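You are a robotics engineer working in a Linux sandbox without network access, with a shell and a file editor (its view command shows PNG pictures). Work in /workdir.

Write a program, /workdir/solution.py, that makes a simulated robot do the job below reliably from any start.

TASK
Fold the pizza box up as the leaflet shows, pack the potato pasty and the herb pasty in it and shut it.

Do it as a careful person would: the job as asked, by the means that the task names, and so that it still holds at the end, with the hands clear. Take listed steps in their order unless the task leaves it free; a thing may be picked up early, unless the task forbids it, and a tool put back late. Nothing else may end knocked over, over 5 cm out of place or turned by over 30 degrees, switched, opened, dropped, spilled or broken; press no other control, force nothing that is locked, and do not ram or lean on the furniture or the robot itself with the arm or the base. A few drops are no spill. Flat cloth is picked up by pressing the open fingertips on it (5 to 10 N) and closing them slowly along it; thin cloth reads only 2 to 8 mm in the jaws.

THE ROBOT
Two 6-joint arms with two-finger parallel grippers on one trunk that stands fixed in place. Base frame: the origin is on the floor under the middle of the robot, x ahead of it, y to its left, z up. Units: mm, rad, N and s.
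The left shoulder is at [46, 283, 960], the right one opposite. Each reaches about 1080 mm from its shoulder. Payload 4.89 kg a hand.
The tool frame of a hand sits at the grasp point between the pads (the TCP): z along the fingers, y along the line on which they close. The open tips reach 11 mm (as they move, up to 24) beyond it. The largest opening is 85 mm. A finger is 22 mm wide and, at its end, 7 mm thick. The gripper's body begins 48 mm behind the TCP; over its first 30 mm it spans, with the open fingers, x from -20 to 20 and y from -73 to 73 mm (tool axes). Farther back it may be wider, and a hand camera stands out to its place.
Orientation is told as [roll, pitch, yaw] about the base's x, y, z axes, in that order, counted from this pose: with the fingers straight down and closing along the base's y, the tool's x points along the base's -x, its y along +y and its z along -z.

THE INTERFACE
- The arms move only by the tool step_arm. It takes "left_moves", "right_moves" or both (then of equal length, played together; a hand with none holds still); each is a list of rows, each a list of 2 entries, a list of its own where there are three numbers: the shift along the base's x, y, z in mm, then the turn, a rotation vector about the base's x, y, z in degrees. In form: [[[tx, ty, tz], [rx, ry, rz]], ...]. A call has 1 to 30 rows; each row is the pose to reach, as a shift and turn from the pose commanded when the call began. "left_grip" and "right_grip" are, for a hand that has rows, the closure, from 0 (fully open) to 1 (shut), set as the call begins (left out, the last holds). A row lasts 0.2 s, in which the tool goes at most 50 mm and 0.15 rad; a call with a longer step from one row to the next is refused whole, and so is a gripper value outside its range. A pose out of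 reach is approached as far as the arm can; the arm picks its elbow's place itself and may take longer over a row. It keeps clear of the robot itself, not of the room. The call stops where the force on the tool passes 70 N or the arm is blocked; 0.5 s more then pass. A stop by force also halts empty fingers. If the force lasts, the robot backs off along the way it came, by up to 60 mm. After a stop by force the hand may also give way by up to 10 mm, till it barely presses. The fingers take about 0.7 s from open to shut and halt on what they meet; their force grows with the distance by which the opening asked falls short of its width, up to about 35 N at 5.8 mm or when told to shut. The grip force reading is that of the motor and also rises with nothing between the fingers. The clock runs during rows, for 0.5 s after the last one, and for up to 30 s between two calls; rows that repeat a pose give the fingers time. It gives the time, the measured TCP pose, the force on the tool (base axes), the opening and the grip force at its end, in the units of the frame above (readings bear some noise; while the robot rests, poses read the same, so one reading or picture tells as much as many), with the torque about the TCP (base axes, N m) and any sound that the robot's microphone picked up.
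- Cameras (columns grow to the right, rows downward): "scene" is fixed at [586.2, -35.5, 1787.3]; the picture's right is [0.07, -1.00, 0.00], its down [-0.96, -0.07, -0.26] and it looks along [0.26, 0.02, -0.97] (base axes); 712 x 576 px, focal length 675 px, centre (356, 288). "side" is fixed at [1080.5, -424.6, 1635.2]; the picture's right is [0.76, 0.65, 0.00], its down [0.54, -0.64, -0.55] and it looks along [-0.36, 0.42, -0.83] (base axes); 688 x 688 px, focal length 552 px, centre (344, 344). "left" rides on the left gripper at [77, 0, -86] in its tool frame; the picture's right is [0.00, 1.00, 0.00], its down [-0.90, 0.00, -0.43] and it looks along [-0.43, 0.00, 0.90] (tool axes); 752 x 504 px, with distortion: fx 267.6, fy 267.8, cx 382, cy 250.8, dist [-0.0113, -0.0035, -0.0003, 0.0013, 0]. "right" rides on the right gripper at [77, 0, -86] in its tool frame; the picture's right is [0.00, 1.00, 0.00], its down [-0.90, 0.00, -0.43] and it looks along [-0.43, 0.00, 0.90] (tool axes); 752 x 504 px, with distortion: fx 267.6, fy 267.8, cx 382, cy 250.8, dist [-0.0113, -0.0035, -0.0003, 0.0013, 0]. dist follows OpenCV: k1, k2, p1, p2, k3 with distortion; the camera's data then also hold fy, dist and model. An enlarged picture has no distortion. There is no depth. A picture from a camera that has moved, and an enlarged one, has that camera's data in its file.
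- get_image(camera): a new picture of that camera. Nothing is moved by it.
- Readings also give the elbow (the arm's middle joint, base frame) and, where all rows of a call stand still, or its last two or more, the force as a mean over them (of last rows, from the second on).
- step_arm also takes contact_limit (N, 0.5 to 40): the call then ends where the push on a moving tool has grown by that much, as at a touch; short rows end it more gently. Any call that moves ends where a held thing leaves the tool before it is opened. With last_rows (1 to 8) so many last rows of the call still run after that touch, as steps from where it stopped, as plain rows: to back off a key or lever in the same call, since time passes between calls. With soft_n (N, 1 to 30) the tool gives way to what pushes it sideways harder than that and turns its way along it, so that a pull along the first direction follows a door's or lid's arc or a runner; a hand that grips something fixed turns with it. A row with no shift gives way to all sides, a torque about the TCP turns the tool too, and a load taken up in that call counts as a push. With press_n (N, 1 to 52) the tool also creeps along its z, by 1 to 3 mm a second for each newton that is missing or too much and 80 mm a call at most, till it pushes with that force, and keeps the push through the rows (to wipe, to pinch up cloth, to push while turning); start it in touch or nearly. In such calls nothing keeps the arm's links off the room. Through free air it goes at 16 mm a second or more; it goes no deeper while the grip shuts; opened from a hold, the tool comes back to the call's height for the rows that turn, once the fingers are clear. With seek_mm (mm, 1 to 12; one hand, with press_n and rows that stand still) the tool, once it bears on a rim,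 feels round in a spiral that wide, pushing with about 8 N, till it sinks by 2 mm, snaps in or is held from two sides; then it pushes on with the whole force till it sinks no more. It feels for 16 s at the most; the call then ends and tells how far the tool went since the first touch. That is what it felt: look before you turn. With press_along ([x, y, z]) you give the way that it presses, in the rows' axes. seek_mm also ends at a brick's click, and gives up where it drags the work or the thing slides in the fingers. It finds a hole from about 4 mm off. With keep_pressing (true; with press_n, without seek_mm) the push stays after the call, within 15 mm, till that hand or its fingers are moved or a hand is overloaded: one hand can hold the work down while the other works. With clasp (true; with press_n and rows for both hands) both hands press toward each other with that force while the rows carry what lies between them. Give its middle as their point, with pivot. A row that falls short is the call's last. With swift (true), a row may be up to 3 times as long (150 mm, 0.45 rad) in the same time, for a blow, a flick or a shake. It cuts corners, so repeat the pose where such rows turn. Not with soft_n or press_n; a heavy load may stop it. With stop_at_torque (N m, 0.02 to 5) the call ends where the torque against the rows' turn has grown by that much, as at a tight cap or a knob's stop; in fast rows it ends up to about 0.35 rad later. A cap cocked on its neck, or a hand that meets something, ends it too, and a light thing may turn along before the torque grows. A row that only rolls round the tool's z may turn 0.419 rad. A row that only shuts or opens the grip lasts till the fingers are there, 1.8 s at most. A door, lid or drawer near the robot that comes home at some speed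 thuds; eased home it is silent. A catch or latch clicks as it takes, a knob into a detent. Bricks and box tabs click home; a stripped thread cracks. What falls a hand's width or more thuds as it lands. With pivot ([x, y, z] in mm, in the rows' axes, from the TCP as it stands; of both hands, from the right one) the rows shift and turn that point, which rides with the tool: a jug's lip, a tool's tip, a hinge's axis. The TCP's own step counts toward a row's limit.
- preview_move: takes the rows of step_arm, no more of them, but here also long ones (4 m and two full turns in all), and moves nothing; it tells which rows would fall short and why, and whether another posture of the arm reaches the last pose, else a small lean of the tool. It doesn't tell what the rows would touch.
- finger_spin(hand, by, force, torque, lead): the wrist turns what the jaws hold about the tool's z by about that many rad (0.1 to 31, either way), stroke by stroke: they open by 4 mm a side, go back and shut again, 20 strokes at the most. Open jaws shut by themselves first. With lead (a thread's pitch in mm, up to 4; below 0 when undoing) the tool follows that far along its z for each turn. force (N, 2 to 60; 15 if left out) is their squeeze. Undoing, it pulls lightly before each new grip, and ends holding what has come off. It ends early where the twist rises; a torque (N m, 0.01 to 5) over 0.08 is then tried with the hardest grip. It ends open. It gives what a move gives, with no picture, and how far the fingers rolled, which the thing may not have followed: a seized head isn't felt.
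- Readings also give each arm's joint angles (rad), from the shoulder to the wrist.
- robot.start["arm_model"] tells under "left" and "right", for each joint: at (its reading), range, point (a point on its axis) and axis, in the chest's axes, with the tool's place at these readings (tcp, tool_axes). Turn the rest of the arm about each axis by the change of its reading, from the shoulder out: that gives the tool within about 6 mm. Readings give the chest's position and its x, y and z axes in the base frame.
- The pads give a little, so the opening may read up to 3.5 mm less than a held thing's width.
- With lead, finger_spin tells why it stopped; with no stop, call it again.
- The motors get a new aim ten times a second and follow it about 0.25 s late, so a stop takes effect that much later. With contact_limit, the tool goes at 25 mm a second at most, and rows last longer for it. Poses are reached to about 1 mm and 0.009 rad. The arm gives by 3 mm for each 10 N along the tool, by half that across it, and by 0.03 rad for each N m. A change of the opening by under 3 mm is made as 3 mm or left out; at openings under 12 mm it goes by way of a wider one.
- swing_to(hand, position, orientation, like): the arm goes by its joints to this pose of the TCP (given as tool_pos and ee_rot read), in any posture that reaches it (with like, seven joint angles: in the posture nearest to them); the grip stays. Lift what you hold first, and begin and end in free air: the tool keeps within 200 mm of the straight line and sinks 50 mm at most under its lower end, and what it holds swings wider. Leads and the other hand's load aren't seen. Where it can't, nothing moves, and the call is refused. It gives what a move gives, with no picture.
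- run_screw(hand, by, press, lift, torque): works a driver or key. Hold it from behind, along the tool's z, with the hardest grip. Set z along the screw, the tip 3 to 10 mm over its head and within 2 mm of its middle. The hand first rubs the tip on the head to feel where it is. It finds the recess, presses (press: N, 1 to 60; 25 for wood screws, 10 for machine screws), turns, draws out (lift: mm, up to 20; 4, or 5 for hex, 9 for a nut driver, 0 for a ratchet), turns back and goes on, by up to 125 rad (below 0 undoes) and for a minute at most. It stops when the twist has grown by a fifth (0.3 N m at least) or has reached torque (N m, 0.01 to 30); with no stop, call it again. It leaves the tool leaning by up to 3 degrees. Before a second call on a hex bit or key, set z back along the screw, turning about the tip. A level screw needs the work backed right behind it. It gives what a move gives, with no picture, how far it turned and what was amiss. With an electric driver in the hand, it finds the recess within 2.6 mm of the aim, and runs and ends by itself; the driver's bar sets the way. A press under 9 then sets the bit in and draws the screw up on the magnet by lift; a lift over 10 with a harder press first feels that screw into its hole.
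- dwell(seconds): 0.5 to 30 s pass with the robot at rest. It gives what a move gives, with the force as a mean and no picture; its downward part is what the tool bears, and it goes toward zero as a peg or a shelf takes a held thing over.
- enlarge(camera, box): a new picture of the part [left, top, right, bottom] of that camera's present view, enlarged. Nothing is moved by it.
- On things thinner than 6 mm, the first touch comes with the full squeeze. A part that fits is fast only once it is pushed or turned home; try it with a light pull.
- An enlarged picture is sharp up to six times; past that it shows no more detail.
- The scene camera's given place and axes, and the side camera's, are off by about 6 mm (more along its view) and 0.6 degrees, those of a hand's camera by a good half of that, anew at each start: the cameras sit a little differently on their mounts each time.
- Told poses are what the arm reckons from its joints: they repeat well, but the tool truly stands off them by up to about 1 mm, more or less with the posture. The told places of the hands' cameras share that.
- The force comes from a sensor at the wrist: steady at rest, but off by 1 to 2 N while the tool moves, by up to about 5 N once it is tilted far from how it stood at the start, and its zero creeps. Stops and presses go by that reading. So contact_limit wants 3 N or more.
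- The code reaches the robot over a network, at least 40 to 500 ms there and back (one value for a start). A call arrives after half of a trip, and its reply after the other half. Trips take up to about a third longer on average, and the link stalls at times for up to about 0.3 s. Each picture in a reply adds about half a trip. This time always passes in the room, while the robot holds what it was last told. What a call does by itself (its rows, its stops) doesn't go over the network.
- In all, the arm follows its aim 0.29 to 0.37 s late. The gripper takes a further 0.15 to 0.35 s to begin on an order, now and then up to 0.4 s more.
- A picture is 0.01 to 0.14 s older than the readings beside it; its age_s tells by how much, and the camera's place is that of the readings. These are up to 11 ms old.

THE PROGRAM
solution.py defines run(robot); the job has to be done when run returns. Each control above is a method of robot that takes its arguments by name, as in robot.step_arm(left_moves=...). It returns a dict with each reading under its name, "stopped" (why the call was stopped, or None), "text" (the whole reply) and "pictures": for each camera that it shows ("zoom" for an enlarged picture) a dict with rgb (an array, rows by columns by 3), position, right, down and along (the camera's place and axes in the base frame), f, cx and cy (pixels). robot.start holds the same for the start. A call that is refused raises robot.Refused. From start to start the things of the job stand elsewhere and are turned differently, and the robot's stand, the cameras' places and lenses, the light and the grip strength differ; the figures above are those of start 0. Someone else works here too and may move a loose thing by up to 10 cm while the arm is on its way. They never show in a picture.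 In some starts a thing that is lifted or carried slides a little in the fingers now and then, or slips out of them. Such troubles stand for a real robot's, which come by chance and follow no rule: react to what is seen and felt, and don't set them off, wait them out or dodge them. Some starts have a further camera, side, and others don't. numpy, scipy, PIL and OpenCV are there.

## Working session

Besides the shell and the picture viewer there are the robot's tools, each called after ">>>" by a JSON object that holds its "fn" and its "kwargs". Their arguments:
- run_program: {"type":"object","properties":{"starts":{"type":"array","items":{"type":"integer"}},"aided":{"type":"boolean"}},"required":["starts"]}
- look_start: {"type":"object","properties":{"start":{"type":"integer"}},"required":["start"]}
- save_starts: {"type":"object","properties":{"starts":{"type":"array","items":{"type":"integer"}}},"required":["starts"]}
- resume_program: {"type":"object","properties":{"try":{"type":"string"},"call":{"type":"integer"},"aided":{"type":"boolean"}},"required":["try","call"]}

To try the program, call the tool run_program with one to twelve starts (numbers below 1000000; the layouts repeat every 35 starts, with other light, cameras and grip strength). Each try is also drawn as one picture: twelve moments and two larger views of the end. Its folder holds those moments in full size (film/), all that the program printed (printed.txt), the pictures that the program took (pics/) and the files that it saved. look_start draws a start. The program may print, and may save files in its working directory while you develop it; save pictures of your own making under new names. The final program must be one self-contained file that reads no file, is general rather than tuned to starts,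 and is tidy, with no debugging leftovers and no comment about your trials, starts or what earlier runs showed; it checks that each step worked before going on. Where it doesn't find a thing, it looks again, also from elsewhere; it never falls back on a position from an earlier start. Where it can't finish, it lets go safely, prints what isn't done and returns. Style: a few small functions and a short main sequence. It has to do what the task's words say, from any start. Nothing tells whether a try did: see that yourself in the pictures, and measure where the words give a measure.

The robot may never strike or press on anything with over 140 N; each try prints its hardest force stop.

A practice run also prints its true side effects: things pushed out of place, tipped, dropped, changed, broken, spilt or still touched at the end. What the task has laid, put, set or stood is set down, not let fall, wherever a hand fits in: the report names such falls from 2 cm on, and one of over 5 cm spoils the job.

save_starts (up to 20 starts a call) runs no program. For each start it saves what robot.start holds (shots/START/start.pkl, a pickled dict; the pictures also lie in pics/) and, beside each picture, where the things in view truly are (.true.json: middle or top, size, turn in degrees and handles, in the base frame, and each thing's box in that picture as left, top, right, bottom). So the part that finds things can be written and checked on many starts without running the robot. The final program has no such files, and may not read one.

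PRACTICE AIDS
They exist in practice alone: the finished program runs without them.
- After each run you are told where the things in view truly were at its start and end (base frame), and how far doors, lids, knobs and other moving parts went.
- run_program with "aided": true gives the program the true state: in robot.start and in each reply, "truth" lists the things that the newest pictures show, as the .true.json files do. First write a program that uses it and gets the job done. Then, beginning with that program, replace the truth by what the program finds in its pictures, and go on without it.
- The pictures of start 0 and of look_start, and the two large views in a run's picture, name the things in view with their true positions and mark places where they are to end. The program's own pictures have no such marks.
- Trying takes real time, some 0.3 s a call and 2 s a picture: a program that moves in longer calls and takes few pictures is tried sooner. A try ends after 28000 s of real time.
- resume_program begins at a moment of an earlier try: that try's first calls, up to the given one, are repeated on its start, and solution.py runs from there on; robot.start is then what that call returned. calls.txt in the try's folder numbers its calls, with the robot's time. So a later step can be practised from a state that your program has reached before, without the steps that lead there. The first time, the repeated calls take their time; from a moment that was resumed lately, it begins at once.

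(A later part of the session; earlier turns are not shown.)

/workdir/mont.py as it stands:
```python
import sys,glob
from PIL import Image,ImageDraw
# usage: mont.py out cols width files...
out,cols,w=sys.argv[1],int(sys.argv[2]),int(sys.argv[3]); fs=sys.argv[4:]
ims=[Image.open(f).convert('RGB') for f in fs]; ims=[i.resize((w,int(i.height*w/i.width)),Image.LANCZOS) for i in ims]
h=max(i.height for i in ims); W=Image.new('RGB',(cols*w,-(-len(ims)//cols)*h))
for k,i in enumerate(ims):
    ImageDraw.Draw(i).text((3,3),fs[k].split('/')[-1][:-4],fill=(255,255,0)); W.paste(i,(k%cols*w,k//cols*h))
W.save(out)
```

>>> {"fn": "run_program", "kwargs": {"starts": [5,38,49,15,45,12,44,51,53,72,71,78]}}

```text
start 5: the program ran to its end; ended at 576 s after 273 calls; force stops 0; side effects: none; picture: runs/046_start5/film.png
truly, at the start (base frame, mm): pizza box middle [777.0, 70.0, 741.0], turned -17.0 degrees; potato pasty middle [935.0, -233.0, 763.0], turned 87.0 degrees; pizza box inside top [778.0, 71.0, 743.0], turned -17.0 degrees; herb pasty middle [836.0, -220.0, 763.0], turned 78.0 degrees; pizza box left side middle [676.0, 101.0, 741.0], turned to 0.0 degrees (shut 90.0, open 0.0); pizza box left back ear middle [709.0, 207.0, 741.0], turned to 0.0 degrees (shut 90.0, open 0.0); pizza box left front ear middle [643.0, -6.0, 741.0], turned to -0.0 degrees (shut 90.0, open 0.0); pizza box left lid wing middle [752.0, 309.0, 741.0], turned to 0.0 degrees (shut 90.0, open 0.0); pizza box back wall middle [811.0, 176.0, 741.0], turned to -0.0 degrees (shut 90.0, open 0.0); pizza box front wall middle [744.0, -37.0, 741.0], turned to -0.0 degrees (shut 90.0, open 0.0); pizza box lid middle [842.0, 277.0, 741.0], turned to 0.0 degrees (shut 90.0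, open 0.0); pizza box wall top middle [736.0, -63.0, 741.0], turned to -0.0 degrees (shut 90.0, open 0.0); pizza box inner wall middle [728.0, -89.0, 741.0], turned to 0.0 degrees (shut 90.0, open 0.0); cooling board middle [886.0, -226.0, 746.0], turned 82.0 degrees
truly, at the end (base frame, mm): pizza box middle [678.0, 88.0, 741.0], turned -7.0 degrees; potato pasty middle [684.0, 75.0, 754.0], turned 171.0 degrees; pizza box inside top [678.0, 90.0, 743.0], turned -7.0 degrees; herb pasty middle [689.0, 144.0, 754.0], turned 0.0 degrees; pizza box left back ear middle [634.0, 177.0, 766.0], turned to 91.6 degrees (shut 90.0, open 0.0); pizza box back wall middle [688.0, 174.0, 766.0], turned to 90.5 degrees (shut 90.0, open 0.0); pizza box left lid wing middle [601.0, 99.0, 771.0], turned to 87.8 degrees (shut 90.0, open 0.0); pizza box left side middle [596.0, 98.0, 766.0], turned to 89.5 degrees (shut 90.0, open 0.0)
truly, parts that move: pizza box left side turns from 90 (shut) to 0 (open) degrees: 0 at the start, 0 to 136.2 on the way, 89.5 at the end; pizza box left back ear turns from 90 (shut) to 0 (open) degrees: 0 at the start, -3.5 to 158 on the way, 91.6 at the end; pizza box left front ear turns from 90 (shut) to 0 (open) degrees: -0 at the start, -3.5 to 157.8 on the way, 89.6 at the end; pizza box left lid wing turns from 90 (shut) to 0 (open) degrees: 0 at the start, 0 to 100 on the way, 87.8 at the end; pizza box back wall turns from 90 (shut) to 0 (open) degrees: -0 at the start, -0.1 to 90.6 on the way, 90.5 at the end; pizza box front wall turns from 90 (shut) to 0 (open) degrees: -0 at the start, -0 to 92.4 on the way, 89.4 at the end; pizza box lid turns from 90 (shut) to 0 (open) degrees: 0 at the start, -1 to 89.8 on the way, 89.8 at the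 end; pizza box wall top turns from 90 (shut) to 0 (open) degrees: -0 at the start, -0 to 95.1 on the way, 93.2 at the end
The box is folded, packed and shut.

start 38: the program ran to its end; ended at 549 s after 267 calls; force stops 0; side effects: none; picture: runs/046_start38/film.png
truly, at the start (base frame, mm): pizza box middle [753.0, 183.0, 741.0], turned -14.0 degrees; potato pasty middle [913.0, -200.0, 763.0], turned 110.0 degrees; pizza box inside top [753.0, 185.0, 743.0], turned -14.0 degrees; herb pasty middle [816.0, -227.0, 763.0], turned 101.0 degrees; cooling board middle [865.0, -213.0, 746.0], turned 105.0 degrees; pizza box left back ear middle [676.0, 315.0, 741.0], turned to 0.0 degrees (shut 90.0, open 0.0); pizza box back wall middle [779.0, 291.0, 741.0], turned to -0.0 degrees (shut 90.0, open 0.0); pizza box left side middle [649.0, 208.0, 741.0], turned to -0.0 degrees (shut 90.0, open 0.0); pizza box left lid wing middle [711.0, 420.0, 741.0], turned to 0.0 degrees (shut 90.0, open 0.0); pizza box lid middle [804.0, 394.0, 741.0], turned to 0.0 degrees (shut 90.0, open 0.0); pizza box right back ear middle [882.0, 266.0, 741.0], turned to 0.0 degrees (shut 90.0, open 0.0); pizza box left front ear middle [623.0, 99.0, 741.0], turned to -0.0 degrees (shut 90.0, open 0.0); pizza box right side middle [856.0, 158.0, 741.0], turned to 0.0 degrees (shut 90.0, open 0.0); pizza box right lid wing middle [898.0, 375.0, 741.0], turned to 0.0 degrees (shut 90.0, open 0.0); pizza box front wall middle [727.0, 75.0, 741.0], turned to -0.0 degrees (shut 90.0, open 0.0); pizza box lid flap middle [827.0, 493.0, 741.0], turned to 0.0 degrees (shut 90.0, open 0.0)
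truly, at the end (base frame, mm): pizza box middle [732.0, 88.0, 741.0], turned -6.0 degrees; potato pasty middle [738.0, 73.0, 754.0], turned 173.0 degrees; pizza box inside top [732.0, 90.0, 743.0], turned -6.0 degrees; herb pasty middle [742.0, 144.0, 754.0], turned 177.0 degrees; pizza box left back ear middle [686.0, 176.0, 766.0], turned to 91.4 degrees (shut 90.0, open 0.0); pizza box back wall middle [741.0, 174.0, 766.0], turned to 90.5 degrees (shut 90.0, open 0.0)
truly, parts that move: pizza box left back ear turns from 90 (shut) to 0 (open) degrees: 0 at the start, -3.8 to 159 on the way, 91.4 at the end; pizza box back wall turns from 90 (shut) to 0 (open) degrees: -0 at the start, -0.2 to 90.6 on the way, 90.5 at the end; pizza box left side turns from 90 (shut) to 0 (open) degrees: -0 at the start, -0 to 136.3 on the way, 89.5 at the end; pizza box left lid wing turns from 90 (shut) to 0 (open) degrees: 0 at the start, 0 to 101 on the way, 87.8 at the end; pizza box lid turns from 90 (shut) to 0 (open) degrees: 0 at the start, -1 to 89.7 on the way, 89.7 at the end; pizza box right back ear turns from 90 (shut) to 0 (open) degrees: 0 at the start, -3.6 to 157 on the way, 90.6 at the end; pizza box left front ear turns from 90 (shut) to 0 (open) degrees: -0 at the start, -3.8 to 155.7 on the way, 89.6 at the end; pizza box right side turns from 90 (shut) to 0 (open) degrees: 0 at the start, 0 to 136.3 on the way, 90 at the end
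The box is folded, packed and shut.

start 49: the program ran to its end; ended at 587 s after 278 calls; force stops 0; side effects: none; picture: runs/046_start49/film.png
truly, at the start (base frame, mm): pizza box middle [804.0, 46.0, 741.0], turned 5.0 degrees; potato pasty middle [848.0, -280.0, 763.0], turned -75.0 degrees; pizza box inside top [804.0, 48.0, 743.0], turned 5.0 degrees; herb pasty middle [947.0, -262.0, 763.0], turned -84.0 degrees; pizza box left lid wing middle [688.0, 257.0, 741.0], turned to 0.0 degrees (shut 90.0, open 0.0); pizza box left back ear middle [688.0, 147.0, 741.0], turned to 0.0 degrees (shut 90.0, open 0.0); pizza box left front ear middle [708.0, -76.0, 741.0], turned to -0.0 degrees (shut 90.0, open 0.0); pizza box lid middle [784.0, 262.0, 741.0], turned to 0.0 degrees (shut 90.0, open 0.0); pizza box left side middle [698.0, 36.0, 741.0], turned to 0.0 degrees (shut 90.0, open 0.0); pizza box back wall middle [794.0, 157.0, 741.0], turned to -0.0 degrees (shut 90.0, open 0.0); pizza box lid flap middle [775.0, 363.0, 741.0], turned to 0.0 degrees (shut 90.0, open 0.0); pizza box inner wall middle [819.0, -120.0, 741.0], turned to 0.0 degrees (shut 90.0, open 0.0); pizza box wall top middle [816.0, -93.0, 741.0], turned to -0.0 degrees (shut 90.0, open 0.0); cooling board middle [898.0, -271.0, 746.0], turned -80.0 degrees; pizza box front wall middle [814.0, -65.0, 741.0], turned to -0.0 degrees (shut 90.0, open 0.0); pizza box right lid wing middle [880.0, 274.0, 741.0], turned to 0.0 degrees (shut 90.0, open 0.0)
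truly, at the end (base frame, mm): pizza box middle [681.0, 86.0, 741.0], turned -5.0 degrees; potato pasty middle [693.0, 142.0, 754.0], turned 0.0 degrees; pizza box inside top [681.0, 87.0, 743.0], turned -5.0 degrees; herb pasty middle [687.0, 70.0, 754.0], turned -7.0 degrees; pizza box left back ear middle [634.0, 172.0, 766.0], turned to 91.8 degrees (shut 90.0, open 0.0); pizza box back wall middle [688.0, 172.0, 766.0], turned to 90.5 degrees (shut 90.0, open 0.0); pizza box left lid wing middle [604.0, 94.0, 771.0], turned to 87.8 degrees (shut 90.0, open 0.0); pizza box left side middle [600.0, 93.0, 766.0], turned to 89.5 degrees (shut 90.0, open 0.0)
truly, parts that move: pizza box left lid wing turns from 90 (shut) to 0 (open) degrees: 0 at the start, 0 to 99.9 on the way, 87.8 at the end; pizza box left back ear turns from 90 (shut) to 0 (open) degrees: 0 at the start, -1.8 to 161.1 on the way, 91.8 at the end; pizza box left front ear turns from 90 (shut) to 0 (open) degrees: -0 at the start, -1.8 to 160.8 on the way, 89.6 at the end; pizza box lid turns from 90 (shut) to 0 (open) degrees: 0 at the start, -1 to 90 on the way, 90 at the end; pizza box left side turns from 90 (shut) to 0 (open) degrees: 0 at the start, 0 to 135.2 on the way, 89.5 at the end; pizza box back wall turns from 90 (shut) to 0 (open) degrees: -0 at the start, -0.5 to 90.5 on the way, 90.5 at the end; pizza box lid flap turns from 90 (shut) to 0 (open) degrees: 0 at the start, 0 to 168.1 on the way, 98.3 at the end; pizza box inner wall turns from 90 (shut) to 0 (open) degrees: 0 at the start, 0 to 111.3 on the way, 86 at the end
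The box is folded, packed and shut.

start 15: the program ran to its end; ended at 691 s after 379 calls; force stops 0; side effects: none; picture: runs/046_start15/film.png
truly, at the start (base frame, mm): pizza box middle [828.0, 238.0, 741.0], turned 50.0 degrees; potato pasty middle [817.0, -87.0, 763.0], turned -62.0 degrees; pizza box inside top [827.0, 239.0, 743.0], turned 50.0 degrees; herb pasty middle [909.0, -48.0, 763.0], turned -71.0 degrees; pizza box lid middle [661.0, 376.0, 741.0], turned to -0.0 degrees (shut 90.0, open 0.0); pizza box lid flap middle [583.0, 441.0, 741.0], turned to -0.0 degrees (shut 90.0, open 0.0); pizza box right lid wing middle [720.0, 452.0, 741.0], turned to 0.0 degrees (shut 90.0, open 0.0); pizza box left lid wing middle [597.0, 304.0, 741.0], turned to 0.0 degrees (shut 90.0, open 0.0); pizza box back wall middle [743.0, 309.0, 741.0], turned to -0.0 degrees (shut 90.0, open 0.0); pizza box right back ear middle [811.0, 390.0, 741.0], turned to 0.0 degrees (shut 90.0, open 0.0); pizza box left back ear middle [676.0, 227.0, 741.0], turned to 0.0 degrees (shut 90.0, open 0.0); cooling board middle [863.0, -68.0, 746.0], turned -67.0 degrees; pizza box right side middle [896.0, 320.0, 741.0], turned to -0.0 degrees (shut 90.0, open 0.0); pizza box left side middle [761.0, 156.0, 741.0], turned to 0.0 degrees (shut 90.0, open 0.0); pizza box left front ear middle [847.0, 84.0, 741.0], turned to -0.0 degrees (shut 90.0, open 0.0)
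truly, at the end (base frame, mm): pizza box middle [736.0, 88.0, 741.0], turned -5.0 degrees; potato pasty middle [745.0, 146.0, 754.0], turned -8.0 degrees; pizza box inside top [736.0, 90.0, 743.0], turned -5.0 degrees; herb pasty middle [738.0, 76.0, 754.0], turned -8.0 degrees; pizza box left back ear middle [689.0, 176.0, 766.0], turned to 90.8 degrees (shut 90.0, open 0.0); pizza box back wall middle [744.0, 174.0, 766.0], turned to 90.5 degrees (shut 90.0, open 0.0)
truly, parts that move: pizza box lid turns from 90 (shut) to 0 (open) degrees: -0 at the start, -1 to 89.4 on the way, 89.4 at the end; pizza box lid flap turns from 90 (shut) to 0 (open) degrees: -0 at the start, -0 to 167.9 on the way, 98.2 at the end; pizza box right lid wing turns from 90 (shut) to 0 (open) degrees: 0 at the start, 0 to 100.9 on the way, 87.8 at the end; pizza box left lid wing turns from 90 (shut) to 0 (open) degrees: 0 at the start, 0 to 99.3 on the way, 87.8 at the end; pizza box back wall turns from 90 (shut) to 0 (open) degrees: -0 at the start, -0.1 to 90.6 on the way, 90.5 at the end; pizza box right back ear turns from 90 (shut) to 0 (open) degrees: 0 at the start, -3.5 to 157.8 on the way, 91.6 at the end; pizza box left back ear turns from 90 (shut) to 0 (open) degrees: 0 at the start, -5 to 159.2 on the way, 90.8 at the end; pizza box right side turns from 90 (shut) to 0 (open) degrees: -0 at the start, -0 to 136.2 on the way, 89.6 at the end
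The box is folded, packed and shut.

start 45: the program ran to its end; ended at 649 s after 351 calls; force stops 0; side effects: none; picture: runs/046_start45/film.png
truly, at the start (base frame, mm): pizza box middle [793.0, 204.0, 741.0], turned 4.0 degrees; potato pasty middle [997.0, -175.0, 763.0], turned -118.0 degrees; pizza box inside top [793.0, 206.0, 743.0], turned 4.0 degrees; herb pasty middle [1081.0, -229.0, 763.0], turned -127.0 degrees; pizza box left back ear middle [680.0, 308.0, 741.0], turned to 0.0 degrees (shut 90.0, open 0.0); pizza box left side middle [687.0, 197.0, 741.0], turned to 0.0 degrees (shut 90.0, open 0.0); pizza box left lid wing middle [682.0, 418.0, 741.0], turned to 0.0 degrees (shut 90.0, open 0.0); pizza box back wall middle [786.0, 315.0, 741.0], turned to -0.0 degrees (shut 90.0, open 0.0); pizza box lid middle [778.0, 421.0, 741.0], turned to 0.0 degrees (shut 90.0, open 0.0); pizza box left front ear middle [695.0, 85.0, 741.0], turned to -0.0 degrees (shut 90.0, open 0.0); pizza box lid flap middle [772.0, 522.0, 741.0], turned to 0.0 degrees (shut 90.0, open 0.0); pizza box front wall middle [801.0, 93.0, 741.0], turned to -0.0 degrees (shut 90.0, open 0.0); pizza box right back ear middle [891.0, 322.0, 741.0], turned to 0.0 degrees (shut 90.0, open 0.0); pizza box right lid wing middle [874.0, 431.0, 741.0], turned to 0.0 degrees (shut 90.0, open 0.0); pizza box right side middle [899.0, 212.0, 741.0], turned to 0.0 degrees (shut 90.0, open 0.0); pizza box wall top middle [803.0, 65.0, 741.0], turned to -0.0 degrees (shut 90.0, open 0.0)
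truly, at the end (base frame, mm): pizza box middle [676.0, 100.0, 741.0], turned 1.0 degrees; potato pasty middle [678.0, 154.0, 754.0], turned 177.0 degrees; pizza box inside top [676.0, 102.0, 743.0], turned 1.0 degrees; herb pasty middle [1083.0, -204.0, 763.0], turned -133.0 degrees; pizza box lid flap middle [674.0, 356.0, 867.0], turned to 98.2 degrees (shut 90.0, open 0.0); pizza box left lid wing middle [586.0, 292.0, 824.0], turned to 55.2 degrees (shut 90.0, open 0.0); pizza box lid middle [674.0, 299.0, 809.0], turned to -0.5 degrees (shut 90.0, open 0.0); pizza box right lid wing middle [762.0, 294.0, 825.0], turned to 57.2 degrees (shut 90.0, open 0.0); pizza box left back ear middle [622.0, 182.0, 765.0], turned to 93.2 degrees (shut 90.0, open 0.0); pizza box back wall middle [675.0, 208.0, 754.0], turned to 31.7 degrees (shut 90.0, open 0.0); pizza box right back ear middle [730.0, 183.0, 766.0], turned to 92.4 degrees (shut 90.0, open 0.0); pizza box left side middle [595.0, 100.0, 766.0], turned to 91.2 degrees (shut 90.0, open 0.0)
truly, parts that move: pizza box left back ear turns from 90 (shut) to 0 (open) degrees: 0 at the start, -2.9 to 159.8 on the way, 93.2 at the end; pizza box left side turns from 90 (shut) to 0 (open) degrees: 0 at the start, 0 to 135.9 on the way, 91.2 at the end; pizza box left lid wing turns from 90 (shut) to 0 (open) degrees: 0 at the start, 0 to 96.7 on the way, 55.2 at the end; pizza box back wall turns from 90 (shut) to 0 (open) degrees: -0 at the start, -0.1 to 90 on the way, 31.7 at the end; pizza box lid turns from 90 (shut) to 0 (open) degrees: 0 at the start, -1 to 4.5 on the way, -0.5 at the end; pizza box left front ear turns from 90 (shut) to 0 (open) degrees: -0 at the start, -2.9 to 158.6 on the way, 89.6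 at the end; pizza box lid flap turns from 90 (shut) to 0 (open) degrees: 0 at the start, 0 to 167.6 on the way, 98.2 at the end; pizza box front wall turns from 90 (shut) to 0 (open) degrees: -0 at the start, -0 to 90.8 on the way, 89.4 at the end
Stopped, as a pasty could not be packed. Not done: pack, shut lid, push onto table, park

start 12: the program ran to its end; ended at 656 s after 293 calls; force stops 0; side effects: none; picture: runs/046_start12/film.png
truly, at the start (base frame, mm): pizza box middle [852.0, 187.0, 741.0], turned 17.0 degrees; potato pasty middle [892.0, -249.0, 763.0], turned 99.0 degrees; pizza box inside top [852.0, 189.0, 743.0], turned 17.0 degrees; herb pasty middle [792.0, -256.0, 763.0], turned 90.0 degrees; pizza box left back ear middle [718.0, 262.0, 741.0], turned to 0.0 degrees (shut 90.0, open 0.0); cooling board middle [842.0, -252.0, 746.0], turned 94.0 degrees; pizza box left side middle [751.0, 156.0, 741.0], turned to 0.0 degrees (shut 90.0, open 0.0); pizza box left lid wing middle [695.0, 370.0, 741.0], turned to 0.0 degrees (shut 90.0, open 0.0); pizza box left front ear middle [784.0, 49.0, 741.0], turned to -0.0 degrees (shut 90.0, open 0.0); pizza box back wall middle [819.0, 294.0, 741.0], turned to -0.0 degrees (shut 90.0, open 0.0); pizza box lid middle [788.0, 395.0, 741.0], turned to 0.0 degrees (shut 90.0, open 0.0)
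truly, at the end (base frame, mm): pizza box middle [781.0, 90.0, 741.0], turned -1.0 degrees; potato pasty middle [791.0, 77.0, 754.0], turned 178.0 degrees; pizza box inside top [781.0, 92.0, 743.0], turned -1.0 degrees; herb pasty middle [789.0, 143.0, 754.0], turned 177.0 degrees; pizza box left back ear middle [729.0, 174.0, 766.0], turned to 91.4 degrees (shut 90.0, open 0.0); cooling board middle [842.0, -252.0, 746.0], turned 94.0 degrees
truly, parts that move: pizza box left back ear turns from 90 (shut) to 0 (open) degrees: 0 at the start, -3.7 to 160.1 on the way, 91.4 at the end; pizza box left side turns from 90 (shut) to 0 (open) degrees: 0 at the start, 0 to 136.3 on the way, 89.5 at the end; pizza box left lid wing turns from 90 (shut) to 0 (open) degrees: 0 at the start, 0 to 96.8 on the way, 87.8 at the end; pizza box left front ear turns from 90 (shut) to 0 (open) degrees: -0 at the start, -3.7 to 156.1 on the way, 89.6 at the end; pizza box back wall turns from 90 (shut) to 0 (open) degrees: -0 at the start, -0.2 to 90.6 on the way, 90.5 at the end; pizza box lid turns from 90 (shut) to 0 (open) degrees: 0 at the start, -1 to 89.9 on the way, 89.9 at the end; pizza box lid flap turns from 90 (shut) to 0 (open) degrees: 0 at the start, 0 to 167.5 on the way, 98.2 at the end; pizza box front wall turns from 90 (shut) to 0 (open) degrees: -0 at the start, -0 to 90.6 on the way, 89.4 at the end
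The box is folded, packed and shut.

start 44: the program ran to its end; ended at 585 s after 273 calls; force stops 0; side effects: none; picture: runs/046_start44/film.png
truly, at the start (base frame, mm): pizza box middle [731.0, -38.0, 741.0], turned -5.0 degrees; potato pasty middle [815.0, -323.0, 763.0], turned 161.0 degrees; pizza box inside top [731.0, -37.0, 743.0], turned -5.0 degrees; herb pasty middle [775.0, -415.0, 763.0], turned 152.0 degrees; pizza box left back ear middle [635.0, 81.0, 741.0], turned to 0.0 degrees (shut 90.0, open 0.0); pizza box left lid wing middle [655.0, 190.0, 741.0], turned to 0.0 degrees (shut 90.0, open 0.0); pizza box left side middle [625.0, -29.0, 741.0], turned to 0.0 degrees (shut 90.0, open 0.0); pizza box back wall middle [741.0, 72.0, 741.0], turned to -0.0 degrees (shut 90.0, open 0.0); pizza box lid middle [750.0, 178.0, 741.0], turned to 0.0 degrees (shut 90.0, open 0.0); pizza box left front ear middle [616.0, -141.0, 741.0], turned to -0.0 degrees (shut 90.0, open 0.0); pizza box lid flap middle [759.0, 279.0, 741.0], turned to 0.0 degrees (shut 90.0, open 0.0); pizza box right back ear middle [847.0, 62.0, 741.0], turned to 0.0 degrees (shut 90.0, open 0.0); pizza box right lid wing middle [846.0, 173.0, 741.0], turned to 0.0 degrees (shut 90.0, open 0.0)
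truly, at the end (base frame, mm): pizza box middle [683.0, 86.0, 741.0], turned -6.0 degrees; potato pasty middle [688.0, 74.0, 754.0], turned 174.0 degrees; pizza box inside top [683.0, 88.0, 743.0], turned -6.0 degrees; herb pasty middle [691.0, 143.0, 754.0], turned 178.0 degrees; pizza box left back ear middle [637.0, 172.0, 766.0], turned to 93.9 degrees (shut 90.0, open 0.0); cooling board middle [795.0, -369.0, 746.0], turned 156.0 degrees; pizza box back wall middle [691.0, 172.0, 766.0], turned to 90.5 degrees (shut 90.0, open 0.0); pizza box left lid wing middle [606.0, 95.0, 771.0], turned to 87.8 degrees (shut 90.0, open 0.0); pizza box left side middle [602.0, 94.0, 766.0], turned to 89.5 degrees (shut 90.0, open 0.0)
truly, parts that move: pizza box left back ear turns from 90 (shut) to 0 (open) degrees: 0 at the start, -5.6 to 159.7 on the way, 93.9 at the end; pizza box left lid wing turns from 90 (shut) to 0 (open) degrees: 0 at the start, 0 to 102.7 on the way, 87.8 at the end; pizza box left side turns from 90 (shut) to 0 (open) degrees: 0 at the start, 0 to 137.3 on the way, 89.5 at the end; pizza box back wall turns from 90 (shut) to 0 (open) degrees: -0 at the start, -0.2 to 90.6 on the way, 90.5 at the end; pizza box lid turns from 90 (shut) to 0 (open) degrees: 0 at the start, -1 to 89.5 on the way, 89.5 at the end; pizza box left front ear turns from 90 (shut) to 0 (open) degrees: -0 at the start, -5.7 to 157.9 on the way, 89.6 at the end; pizza box lid flap turns from 90 (shut) to 0 (open) degrees: 0 at the start, 0 to 168.1 on the way, 98.2 at the end; pizza box right back ear turns from 90 (shut) to 0 (open) degrees: 0 at the start, -3.5 to 158.3 on the way, 90.2 at the end
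The box is folded, packed and shut.

start 51: the program ran to its end; ended at 576 s after 283 calls; force stops 0; side effects: none; picture: runs/046_start51/film.png
truly, at the start (base frame, mm): pizza box middle [843.0, 187.0, 741.0], turned 35.0 degrees; potato pasty middle [772.0, -97.0, 763.0], turned -129.0 degrees; pizza box inside top [842.0, 189.0, 743.0], turned 35.0 degrees; herb pasty middle [844.0, -167.0, 763.0], turned -138.0 degrees; pizza box left lid wing middle [639.0, 314.0, 741.0], turned to 0.0 degrees (shut 90.0, open 0.0); pizza box left back ear middle [693.0, 218.0, 741.0], turned to 0.0 degrees (shut 90.0, open 0.0); pizza box left side middle [755.0, 127.0, 741.0], turned to 0.0 degrees (shut 90.0, open 0.0); pizza box lid middle [720.0, 366.0, 741.0], turned to 0.0 degrees (shut 90.0, open 0.0); pizza box back wall middle [780.0, 279.0, 741.0], turned to -0.0 degrees (shut 90.0, open 0.0); cooling board middle [808.0, -132.0, 746.0], turned -134.0 degrees; pizza box lid flap middle [662.0, 450.0, 741.0], turned to 0.0 degrees (shut 90.0, open 0.0)
truly, at the end (base frame, mm): pizza box middle [682.0, 90.0, 741.0], turned -4.0 degrees; potato pasty middle [684.0, 145.0, 754.0], turned 177.0 degrees; pizza box inside top [682.0, 92.0, 743.0], turned -4.0 degrees; herb pasty middle [677.0, 75.0, 754.0], turned 175.0 degrees; pizza box left back ear middle [635.0, 177.0, 766.0], turned to 90.2 degrees (shut 90.0, open 0.0); pizza box back wall middle [688.0, 176.0, 766.0], turned to 90.5 degrees (shut 90.0, open 0.0); pizza box left lid wing middle [605.0, 97.0, 770.0], turned to 88.0 degrees (shut 90.0, open 0.0); pizza box left side middle [601.0, 96.0, 766.0], turned to 90.9 degrees (shut 90.0, open 0.0); pizza box right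 back ear middle [742.0, 168.0, 766.0], turned to 91.8 degrees (shut 90.0, open 0.0)
truly, parts that move: pizza box left lid wing turns from 90 (shut) to 0 (open) degrees: 0 at the start, 0 to 102.3 on the way, 88 at the end; pizza box left back ear turns from 90 (shut) to 0 (open) degrees: 0 at the start, -4.4 to 159 on the way, 90.2 at the end; pizza box left side turns from 90 (shut) to 0 (open) degrees: 0 at the start, 0 to 136.7 on the way, 90.9 at the end; pizza box lid turns from 90 (shut) to 0 (open) degrees: 0 at the start, -1 to 90.7 on the way, 90.7 at the end; pizza box back wall turns from 90 (shut) to 0 (open) degrees: -0 at the start, -0.2 to 90.5 on the way, 90.5 at the end; pizza box lid flap turns from 90 (shut) to 0 (open) degrees: 0 at the start, 0 to 168.9 on the way, 98.8 at the end; pizza box right lid wing turns from 90 (shut) to 0 (open) degrees: 0 at the start, 0 to 99.2 on the way, 87.8 at the end; pizza box left front ear turns from 90 (shut) to 0 (open) degrees: -0 at the start, -4.4 to 157.4 on the way, 89.6 at the end
The box is folded, packed and shut.

start 53: the program ran to its end; ended at 572 s after 285 calls; force stops 0; side effects: none; picture: runs/046_start53/film.png
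truly, at the start (base frame, mm): pizza box middle [831.0, 213.0, 741.0], turned -9.0 degrees; potato pasty middle [855.0, -117.0, 763.0], turned -135.0 degrees; pizza box inside top [831.0, 214.0, 743.0], turned -9.0 degrees; herb pasty middle [919.0, -193.0, 763.0], turned -144.0 degrees; pizza box left back ear middle [743.0, 338.0, 741.0], turned to 0.0 degrees (shut 90.0, open 0.0); pizza box left side middle [726.0, 229.0, 741.0], turned to 0.0 degrees (shut 90.0, open 0.0); pizza box left lid wing middle [770.0, 445.0, 741.0], turned to 0.0 degrees (shut 90.0, open 0.0); pizza box back wall middle [848.0, 323.0, 741.0], turned to -0.0 degrees (shut 90.0, open 0.0); pizza box left front ear middle [709.0, 118.0, 741.0], turned to -0.0 degrees (shut 90.0, open 0.0); pizza box lid middle [864.0, 427.0, 741.0], turned to 0.0 degrees (shut 90.0, open 0.0); pizza box front wall middle [814.0, 103.0, 741.0], turned to -0.0 degrees (shut 90.0, open 0.0); pizza box right back ear middle [953.0, 306.0, 741.0], turned to 0.0 degrees (shut 90.0, open 0.0); pizza box wall top middle [809.0, 75.0, 741.0], turned to -0.0 degrees (shut 90.0, open 0.0); pizza box right side middle [936.0, 196.0, 741.0], turned to 0.0 degrees (shut 90.0, open 0.0); pizza box lid flap middle [880.0, 527.0, 741.0], turned to 0.0 degrees (shut 90.0, open 0.0); pizza box right lid wing middle [960.0, 416.0, 741.0], turned to 0.0 degrees (shut 90.0, open 0.0)
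truly, at the end (base frame, mm): pizza box middle [785.0, 91.0, 741.0], turned -4.0 degrees; potato pasty middle [793.0, 145.0, 754.0], turned 174.0 degrees; pizza box inside top [785.0, 92.0, 743.0], turned -4.0 degrees; herb pasty middle [786.0, 78.0, 754.0], turned 176.0 degrees; pizza box left back ear middle [737.0, 177.0, 766.0], turned to 91.2 degrees (shut 90.0, open 0.0)
truly, parts that move: pizza box left back ear turns from 90 (shut) to 0 (open) degrees: 0 at the start, -4.3 to 158.5 on the way, 91.2 at the end; pizza box left side turns from 90 (shut) to 0 (open) degrees: 0 at the start, 0 to 136.6 on the way, 90.9 at the end; pizza box left lid wing turns from 90 (shut) to 0 (open) degrees: 0 at the start, 0 to 102.6 on the way, 88 at the end; pizza box back wall turns from 90 (shut) to 0 (open) degrees: -0 at the start, -0.1 to 90.5 on the way, 90.5 at the end; pizza box left front ear turns from 90 (shut) to 0 (open) degrees: -0 at the start, -4.3 to 155.7 on the way, 89.6 at the end; pizza box lid turns from 90 (shut) to 0 (open) degrees: 0 at the start, -1 to 89.7 on the way, 89.7 at the end; pizza box front wall turns from 90 (shut) to 0 (open) degrees: -0 at the start, -0 to 90.6 on the way, 89.4 at the end; pizza box right back ear turns from 90 (shut) to 0 (open) degrees: 0 at the start, -1.9 to 158.9 on the way, 92.2 at the end
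The box is folded, packed and shut.

start 72: the program ran to its end; ended at 608 s after 268 calls; force stops 0; side effects: none; picture: runs/046_start72/film.png
truly, at the start (base frame, mm): pizza box middle [802.0, 175.0, 741.0], turned 20.0 degrees; potato pasty middle [861.0, -200.0, 763.0], turned 56.0 degrees; pizza box inside top [802.0, 177.0, 743.0], turned 20.0 degrees; herb pasty middle [782.0, -138.0, 763.0], turned 47.0 degrees; pizza box left lid wing middle [638.0, 350.0, 741.0], turned to 0.0 degrees (shut 90.0, open 0.0); pizza box left back ear middle [665.0, 244.0, 741.0], turned to 0.0 degrees (shut 90.0, open 0.0); pizza box lid middle [729.0, 380.0, 741.0], turned to 0.0 degrees (shut 90.0, open 0.0); pizza box back wall middle [765.0, 280.0, 741.0], turned to -0.0 degrees (shut 90.0, open 0.0); pizza box left side middle [702.0, 139.0, 741.0], turned to 0.0 degrees (shut 90.0, open 0.0); pizza box lid flap middle [695.0, 475.0, 741.0], turned to 0.0 degrees (shut 90.0, open 0.0); pizza box right lid wing middle [818.0, 415.0, 741.0], turned to 0.0 degrees (shut 90.0, open 0.0); cooling board middle [821.0, -169.0, 746.0], turned 51.0 degrees; pizza box right back ear middle [865.0, 315.0, 741.0], turned to 0.0 degrees (shut 90.0, open 0.0); pizza box left front ear middle [741.0, 33.0, 741.0], turned to -0.0 degrees (shut 90.0, open 0.0); pizza box right side middle [902.0, 211.0, 741.0], turned to 0.0 degrees (shut 90.0, open 0.0); pizza box front wall middle [840.0, 70.0, 741.0], turned to -0.0 degrees (shut 90.0, open 0.0)
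truly, at the end (base frame, mm): pizza box middle [729.0, 88.0, 741.0], turned -4.0 degrees; potato pasty middle [739.0, 71.0, 754.0], turned -8.0 degrees; pizza box inside top [729.0, 90.0, 743.0], turned -4.0 degrees; herb pasty middle [739.0, 143.0, 754.0], turned -3.0 degrees; pizza box left back ear middle [681.0, 175.0, 766.0], turned to 90.0 degrees (shut 90.0, open 0.0); pizza box back wall middle [735.0, 175.0, 766.0], turned to 90.5 degrees (shut 90.0, open 0.0)
truly, parts that move: pizza box left lid wing turns from 90 (shut) to 0 (open) degrees: 0 at the start, 0 to 98.2 on the way, 87.8 at the end; pizza box left back ear turns from 90 (shut) to 0 (open) degrees: 0 at the start, -3.8 to 160.1 on the way, 90 at the end; pizza box lid turns from 90 (shut) to 0 (open) degrees: 0 at the start, -1 to 89.5 on the way, 89.5 at the end; pizza box back wall turns from 90 (shut) to 0 (open) degrees: -0 at the start, -0.3 to 90.5 on the way, 90.5 at the end; pizza box left side turns from 90 (shut) to 0 (open) degrees: 0 at the start, 0 to 136.4 on the way, 89.5 at the end; pizza box lid flap turns from 90 (shut) to 0 (open) degrees: 0 at the start, 0 to 167 on the way, 98 at the end; pizza box right lid wing turns from 90 (shut) to 0 (open) degrees: 0 at the start, 0 to 101.2 on the way, 87.9 at the end; pizza box right back ear turns from 90 (shut) to 0 (open) degrees: 0 at the start, -2.2 to 159.1 on the way, 90.1 at the end
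The box is folded, packed and shut.

start 71: the program ran to its end; ended at 531 s after 266 calls; force stops 0; side effects: none; picture: runs/046_start71/film.png
truly, at the start (base frame, mm): pizza box middle [779.0, 158.0, 741.0], turned 0.0 degrees; potato pasty middle [814.0, -204.0, 763.0], turned 32.0 degrees; pizza box inside top [779.0, 160.0, 743.0], turned 0.0 degrees; herb pasty middle [769.0, -115.0, 763.0], turned 23.0 degrees; pizza box left back ear middle [673.0, 269.0, 741.0], turned to 0.0 degrees (shut 90.0, open 0.0); pizza box left lid wing middle [683.0, 378.0, 741.0], turned to 0.0 degrees (shut 90.0, open 0.0); cooling board middle [792.0, -160.0, 746.0], turned 27.0 degrees; pizza box left side middle [673.0, 158.0, 741.0], turned to 0.0 degrees (shut 90.0, open 0.0); pizza box lid middle [779.0, 375.0, 741.0], turned to 0.0 degrees (shut 90.0, open 0.0); pizza box back wall middle [779.0, 269.0, 741.0], turned to -0.0 degrees (shut 90.0, open 0.0); pizza box inner wall middle [779.0, -9.0, 741.0], turned to 0.0 degrees (shut 90.0, open 0.0); pizza box lid flap middle [778.0, 477.0, 741.0], turned to 0.0 degrees (shut 90.0, open 0.0); pizza box left front ear middle [673.0, 45.0, 741.0], turned to -0.0 degrees (shut 90.0, open 0.0); pizza box wall top middle [779.0, 19.0, 741.0], turned to -0.0 degrees (shut 90.0, open 0.0); pizza box front wall middle [779.0, 47.0, 741.0], turned to -0.0 degrees (shut 90.0, open 0.0); pizza box right lid wing middle [875.0, 379.0, 741.0], turned to 0.0 degrees (shut 90.0, open 0.0)
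truly, at the end (base frame, mm): pizza box middle [682.0, 87.0, 741.0], turned -3.0 degrees; potato pasty middle [687.0, 75.0, 754.0], turned -6.0 degrees; pizza box inside top [682.0, 88.0, 743.0], turned -3.0 degrees; herb pasty middle [690.0, 141.0, 754.0], turned -4.0 degrees; pizza box left back ear middle [632.0, 171.0, 766.0], turned to 93.6 degrees (shut 90.0, open 0.0); pizza box back wall middle [687.0, 173.0, 766.0], turned to 90.5 degrees (shut 90.0, open 0.0); cooling board middle [792.0, -160.0, 746.0], turned 27.0 degrees; pizza box left lid wing middle [604.0, 92.0, 771.0], turned to 87.8 degrees (shut 90.0, open 0.0)
truly, parts that move: pizza box left back ear turns from 90 (shut) to 0 (open) degrees: 0 at the start, -4 to 160.6 on the way, 93.6 at the end; pizza box left lid wing turns from 90 (shut) to 0 (open) degrees: 0 at the start, 0 to 99.4 on the way, 87.8 at the end; pizza box left side turns from 90 (shut) to 0 (open) degrees: 0 at the start, 0 to 136.4 on the way, 89.5 at the end; pizza box lid turns from 90 (shut) to 0 (open) degrees: 0 at the start, -1 to 89.8 on the way, 89.8 at the end; pizza box back wall turns from 90 (shut) to 0 (open) degrees: -0 at the start, -0.2 to 90.6 on the way, 90.5 at the end; pizza box inner wall turns from 90 (shut) to 0 (open) degrees: 0 at the start, 0 to 113.9 on the way, 85.9 at the end; pizza box lid flap turns from 90 (shut) to 0 (open) degrees: 0 at the start, 0 to 167.5 on the way, 97.9 at the end; pizza box left front ear turns from 90 (shut) to 0 (open) degrees: -0 at the start, -4 to 158.8 on the way, 89.6 at the end
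The box is folded, packed and shut.

start 78: the program ran to its end; ended at 1012 s after 544 calls; force stops 0; side effects: none; picture: runs/046_start78/film.png
truly, at the start (base frame, mm): pizza box middle [769.0, -17.0, 741.0], turned -29.0 degrees; potato pasty middle [994.0, -292.0, 763.0], turned 71.0 degrees; pizza box inside top [770.0, -15.0, 743.0], turned -29.0 degrees; herb pasty middle [902.0, -251.0, 763.0], turned 62.0 degrees; pizza box left back ear middle [731.0, 132.0, 741.0], turned to 0.0 degrees (shut 90.0, open 0.0); pizza box inner wall middle [688.0, -162.0, 741.0], turned to 0.0 degrees (shut 90.0, open 0.0); pizza box left side middle [676.0, 35.0, 741.0], turned to 0.0 degrees (shut 90.0, open 0.0); pizza box wall top middle [701.0, -138.0, 741.0], turned to -0.0 degrees (shut 90.0, open 0.0); pizza box left lid wing middle [793.0, 223.0, 741.0], turned to 0.0 degrees (shut 90.0, open 0.0); pizza box right front ear middle [807.0, -166.0, 741.0], turned to -0.0 degrees (shut 90.0, open 0.0); pizza box front wall middle [715.0, -114.0, 741.0], turned to -0.0 degrees (shut 90.0, open 0.0); pizza box left front ear middle [622.0, -63.0, 741.0], turned to -0.0 degrees (shut 90.0, open 0.0); pizza box back wall middle [823.0, 81.0, 741.0], turned to -0.0 degrees (shut 90.0, open 0.0); cooling board middle [948.0, -272.0, 746.0], turned 66.0 degrees; pizza box lid middle [875.0, 173.0, 741.0], turned to 0.0 degrees (shut 90.0, open 0.0)
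truly, at the end (base frame, mm): pizza box middle [672.0, 100.0, 741.0], turned -2.0 degrees; potato pasty middle [987.0, -287.0, 763.0], turned 74.0 degrees; pizza box inside top [672.0, 102.0, 743.0], turned -2.0 degrees; herb pasty middle [679.0, 152.0, 754.0], turned -4.0 degrees; pizza box lid flap middle [679.0, 353.0, 869.0], turned to 99.1 degrees (shut 90.0, open 0.0); pizza box left lid wing middle [590.0, 294.0, 826.0], turned to 56.1 degrees (shut 90.0, open 0.0); pizza box lid middle [677.0, 297.0, 811.0], turned to -0.7 degrees (shut 90.0, open 0.0); pizza box right lid wing middle [765.0, 289.0, 826.0], turned to 56.9 degrees (shut 90.0, open 0.0); pizza box left back ear middle [621.0, 184.0, 765.0], turned to 91.4 degrees (shut 90.0, open 0.0); pizza box back wall middle [675.0, 208.0, 755.0], turned to 32.5 degrees (shut 90.0, open 0.0); pizza box right back ear middle [728.0, 181.0, 766.0], turned to 91.9 degrees (shut 90.0, open 0.0); pizza box left side middle [591.0, 103.0, 766.0], turned to 91.0 degrees (shut 90.0, open 0.0)
truly, parts that move: pizza box left back ear turns from 90 (shut) to 0 (open) degrees: 0 at the start, -4.8 to 159 on the way, 91.4 at the end; pizza box inner wall turns from 90 (shut) to 0 (open) degrees: 0 at the start, 0 to 120.3 on the way, 86.2 at the end; pizza box left side turns from 90 (shut) to 0 (open) degrees: 0 at the start, 0 to 136.8 on the way, 91 at the end; pizza box wall top turns from 90 (shut) to 0 (open) degrees: -0 at the start, -0 to 97.8 on the way, 93 at the end; pizza box left lid wing turns from 90 (shut) to 0 (open) degrees: 0 at the start, 0 to 98 on the way, 56.1 at the end; pizza box right front ear turns from 90 (shut) to 0 (open) degrees: -0 at the start, -2.8 to 158.6 on the way, 89.6 at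 the end; pizza box front wall turns from 90 (shut) to 0 (open) degrees: -0 at the start, -0 to 91.7 on the way, 89.4 at the end; pizza box left front ear turns from 90 (shut) to 0 (open) degrees: -0 at the start, -4.8 to 158.4 on the way, 89.6 at the end
Stopped, as a pasty could not be packed. Not done: pack, shut lid, push onto table, park
```

```bash
cd /workdir; for s in 45 78 15; do echo == $s; ls runs/046_start$s/pics/*.png | xargs -n1 basename | sed 's/.png//' | tr '\n' ' '; echo; awk '{printf "%s:%s:%s ", $1, int($2), substr($4,1,2)}' runs/046_start$s/calls.txt | cut -d' ' -f185-420 | cut -c1-2600; done
```

```text
== 45
000_left 000_right 000_scene 000_side 002_scene 004_left 007_left 009_left 018_left 028_left 182_left 231_scene 236_right 241_right 242_right 250_right 257_right 263_scene 268_right 273_right 284_right 290_right 300_right 305_right 317_right 322_right 333_right 338_right 349_right 354_right 365_right 370_right 381_right 387_right 
185:424:st 186:427:st 187:429:st 188:432:st 189:433:st 190:435:st 191:437:st 192:437:ge 193:438:pr 194:438:pr 195:438:pr 196:440:st 197:441:ge 198:441:pr 199:442:pr 200:442:pr 201:443:st 202:443:ge 203:444:ge 204:445:st 205:448:st 206:449:st 207:451:st 208:453:st 209:454:st 210:460:st 211:460:ge 212:463:st 213:465:st 214:466:st 215:468:st 216:470:st 217:470:ge 218:472:st 219:473:st 220:476:st 221:478:st 222:480:st 223:480:ge 224:481:pr 225:481:pr 226:482:pr 227:485:st 228:485:ge 229:486:pr 230:486:pr 231:486:pr 232:489:st 233:489:ge 234:490:pr 235:490:pr 236:493:st 237:496:st 238:498:st 239:502:st 240:502:pr 241:502:pr 242:502:pr 243:505:st 244:505:ge 245:506:pr 246:506:pr 247:506:pr 248:509:st 249:509:ge 250:510:pr 251:513:st 252:516:st 253:518:st 254:521:st 255:522:pr 256:522:pr 257:522:pr 258:524:st 259:524:ge 260:525:pr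 261:525:pr 262:525:pr 263:528:st 264:528:ge 265:529:pr 266:529:pr 267:531:st 268:535:st 269:536:st 270:540:st 271:540:pr 272:541:pr 273:541:pr 274:543:st 275:543:ge 276:544:pr 277:544:pr 278:545:pr 279:547:st 280:548:ge 281:548:pr 282:551:st 283:556:st 284:557:st 285:561:st 286:561:pr 287:561:pr 288:562:pr 289:564:st 290:564:ge 291:565:pr 292:565:pr 293:565:pr 294:567:st 295:567:ge 296:568:pr 297:568:pr 298:571:st 299:574:st 300:576:st 301:580:st 302:580:pr 303:580:pr 304:580:pr 305:583:st 306:583:ge 307:584:pr 308:584:pr 309:584:pr 310:587:st 311:587:ge 312:588:pr 313:591:st 314:596:st 315:597:st 316:601:st 317:601:pr 318:601:pr 319:601:pr 320:603:st 321:604:ge 322:604:pr 323:605:pr 324:605:pr 325:607:st 326:607:ge 327:608:pr 328:608:pr 329:611:st 330:614:st 331:616:st 332:620:st 333:620:pr 334:620:pr 335:620:pr 336:623:st 337:623:ge 338:624:pr 339:624:pr 340:624:pr 341:627:st 342:627:ge 343:628:pr 344:631:st 345:635:st 346:637:st 347:641:st 348:642:st 349:644:st 350:645:st 351:649:st 
== 78
000_left 000_right 000_scene 000_side 002_scene 004_left 007_left 009_left 019_left 028_left 252_left 300_scene 303_right 306_right 309_right 310_right 316_right 319_right 320_right 339_right 346_right 352_scene 359_right 366_right 367_right 375_right 382_right 384_scene 391_right 398_right 399_right 407_right 414_right 416_scene 423_right 430_right 431_right 448_right 455_right 456_right 474_right 481_right 482_right 490_right 497_right 499_scene 506_right 513_right 514_right 522_right 528_right 530_scene 537_right 544_right 545_right 553_right 559_right 561_scene 568_right 575_right 576_right 584_right 590_right 
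185:438:st 186:441:st 187:444:st 188:446:st 189:447:st 190:449:st 191:451:st 192:454:st 193:456:st 194:458:st 195:460:st 196:462:st 197:464:st 198:466:st 199:467:st 200:469:st 201:473:st 202:475:dw 203:477:st 204:480:dw 205:482:st 206:484:st 207:486:st 208:491:st 209:493:st 210:495:st 211:498:st 212:498:ge 213:500:st 214:503:st 215:506:st 216:509:st 217:514:dw 218:516:st 219:519:dw 220:520:st 221:523:st 222:525:st 223:527:st 224:529:st 225:531:st 226:535:st 227:537:st 228:538:st 229:541:st 230:544:st 231:549:dw 232:551:st 233:554:dw 234:555:st 235:558:st 236:559:st 237:561:st 238:564:st 239:566:st 240:569:st 241:571:st 242:572:st 243:575:st 244:578:st 245:583:dw 246:586:st 247:588:dw 248:589:st 249:591:st 250:594:st 251:597:st 252:599:st 253:601:st 254:604:st 255:605:st 256:606:ge 257:607:pr 258:609:st 259:609:ge 260:610:pr 261:611:st 262:612:ge 263:613:pr 264:614:st 265:615:ge 266:616:ge 267:618:st 268:622:st 269:624:st 270:624:pr 271:626:st 272:626:ge 273:627:pr 274:628:st 275:629:ge 276:630:ge 277:632:st 278:635:st 279:636:st 280:638:st 281:640:st 282:642:dw 283:644:st 284:646:st 285:647:st 286:650:st 287:652:dw 288:654:st 289:655:st 290:657:st 291:659:st 292:661:st 293:666:st 294:666:ge 295:669:st 296:671:st 297:673:st 298:674:st 299:676:st 300:676:ge 301:679:st 302:680:st 303:683:st 304:686:st 305:688:st 306:689:ge 307:690:pr 308:690:pr 309:691:pr 310:691:pr 311:691:pr 312:694:st 313:694:ge 314:695:pr 315:696:pr 316:696:pr 317:697:pr 318:697:pr 319:698:st 320:699:ge 321:700:ge 322:701:st 323:705:st 324:706:st 325:708:st 326:710:st 327:712:st 328:717:st 329:718:ge 330:720:st 331:723:st 332:724:st 333:726:st 334:728:st 335:728:ge 336:732:st 337:732:ge 338:733:pr 339:734:pr 340:734:pr 341:735:pr 342:735:pr 343:738:st 344:738:ge 345:739:pr 346:740:pr 347:740:pr 348:740:pr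 349:741:pr 350:743:st 351:743:ge 352:744:ge 353:746:st 354:749:st 355:751:st 356:753:st 357:755:st 358:757:st 359:762:st 360:762:ge 361:765:st 362:767:st 363:769:st 364:770:st 365:772:st 366:772:ge 367:776:st 368:777:ge 369:778:pr 370:778:pr 371:779:pr 372:779:pr 373:779:pr 374:782:st 375:782:ge 376:783:pr 377:784:pr 378:784:pr 379:784:pr 380:785:pr 381:787:st 382:787:ge 383:789:ge 384:790:st 385:794:st 386:795:st 387:797:st 388:798:st 389:800:st 390:802:st 391:803:st 392:805:st 393:806:st 394:807:pr 395:807:pr 396:808:pr 397:808:pr 398:808:pr 399:810:st 400:810:ge 401:811:pr 402:811:pr 403:812:pr 404:812:pr 405:813:pr 406:814:st 407:814:ge 408:815:ge 409:817:st 410:820:st 411:822:st 412:824:st 413:825:st 414:827:st 415:829:st 416:831:st 417:833:st 418:834:st 419:834:pr 420:835:pr
== 15
000_left 000_right 000_scene 000_side 002_scene 004_left 007_left 009_left 018_left 028_left 037_left 180_left 228_scene 231_right 234_right 235_right 247_right 249_scene 252_right 255_right 256_right 268_right 270_scene 273_right 276_right 277_right 288_right 291_right 292_right 301_right 307_right 309_scene 312_right 315_right 316_right 326_right 333_right 339_scene 345_right 353_right 361_right 369_right 372_right 373_right 386_right 392_right 
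185:414:st 186:416:st 187:418:st 188:420:st 189:420:ge 190:421:pr 191:422:st 192:423:ge 193:423:pr 194:424:st 195:424:ge 196:425:ge 197:426:st 198:430:st 199:430:st 200:432:st 201:435:st 202:437:st 203:438:st 204:439:st 205:441:st 206:443:st 207:443:ge 208:446:st 209:446:ge 210:446:pr 211:448:st 212:448:ge 213:449:pr 214:450:st 215:450:ge 216:451:ge 217:452:st 218:455:st 219:456:st 220:458:st 221:460:st 222:463:st 223:465:st 224:467:st 225:468:st 226:470:st 227:470:ge 228:474:st 229:474:ge 230:475:pr 231:477:st 232:478:ge 233:478:pr 234:480:st 235:480:ge 236:481:ge 237:482:st 238:485:st 239:486:st 240:488:st 241:490:st 242:491:st 243:493:st 244:494:st 245:494:pr 246:495:st 247:495:ge 248:496:pr 249:497:st 250:497:ge 251:498:ge 252:499:st 253:502:st 254:503:st 255:505:st 256:506:st 257:508:st 258:512:st 259:512:ge 260:515:st 261:517:st 262:518:st 263:519:st 264:522:st 265:522:ge 266:524:st 267:525:ge 268:525:pr 269:527:st 270:527:ge 271:528:pr 272:529:st 273:529:ge 274:530:ge 275:531:st 276:534:st 277:535:st 278:537:st 279:538:st 280:540:st 281:541:st 282:542:st 283:546:st 284:546:ge 285:548:st 286:550:st 287:551:st 288:552:st 289:554:st 290:554:ge 291:556:st 292:557:st 293:560:st 294:561:st 295:564:st 296:564:ge 297:565:pr 298:565:pr 299:565:pr 300:565:pr 301:568:st 302:568:ge 303:569:pr 304:569:pr 305:569:pr 306:569:pr 307:569:pr 308:569:pr 309:573:st 310:573:ge 311:574:pr 312:574:pr 313:574:pr 314:574:pr 315:575:pr 316:575:pr 317:578:st 318:578:ge 319:578:pr 320:581:st 321:583:st 322:585:st 323:589:st 324:589:pr 325:590:st 326:590:ge 327:591:pr 328:592:st 329:592:ge 330:592:ge 331:594:st 332:597:st 333:598:st 334:600:st 335:601:st 336:603:st 337:604:st 338:605:st 339:607:st 340:609:st 341:613:st 342:613:ge 343:615:st 344:617:st 345:618:st 346:619:st 347:621:st 348:621:ge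 349:624:st 350:626:st 351:628:st 352:629:st 353:631:st 354:633:st 355:637:st 356:638:st 357:641:st 358:643:st 359:646:st 360:647:st 361:648:st 362:651:st 363:652:st 364:655:st 365:656:st 366:657:st 367:661:st 368:662:st 369:668:st 370:670:st 371:671:st 372:672:st 373:675:st 374:676:st 375:678:st 376:679:st 377:685:st 378:687:st 379:690:st 
```

```bash
cd /workdir && python3 mont.py /tmp/m.png 4 440 runs/046_start45/pics/{263_scene,268_right,273_right,284_right,290_right,300_right,305_right,322_right}.png runs/046_start78/pics/{309_right,319_right,339_right,366_right,375_right,384_scene,398_right,407_right}.png; python3 mont.py /tmp/m2.png 4 440 runs/046_start15/pics/{235_right,247_right,249_scene,256_right,268_right,270_scene,277_right,291_right,301_right,307_right,309_scene,316_right,339_scene,345_right,353_right,369_right}.png
```

```text
(no output)
```

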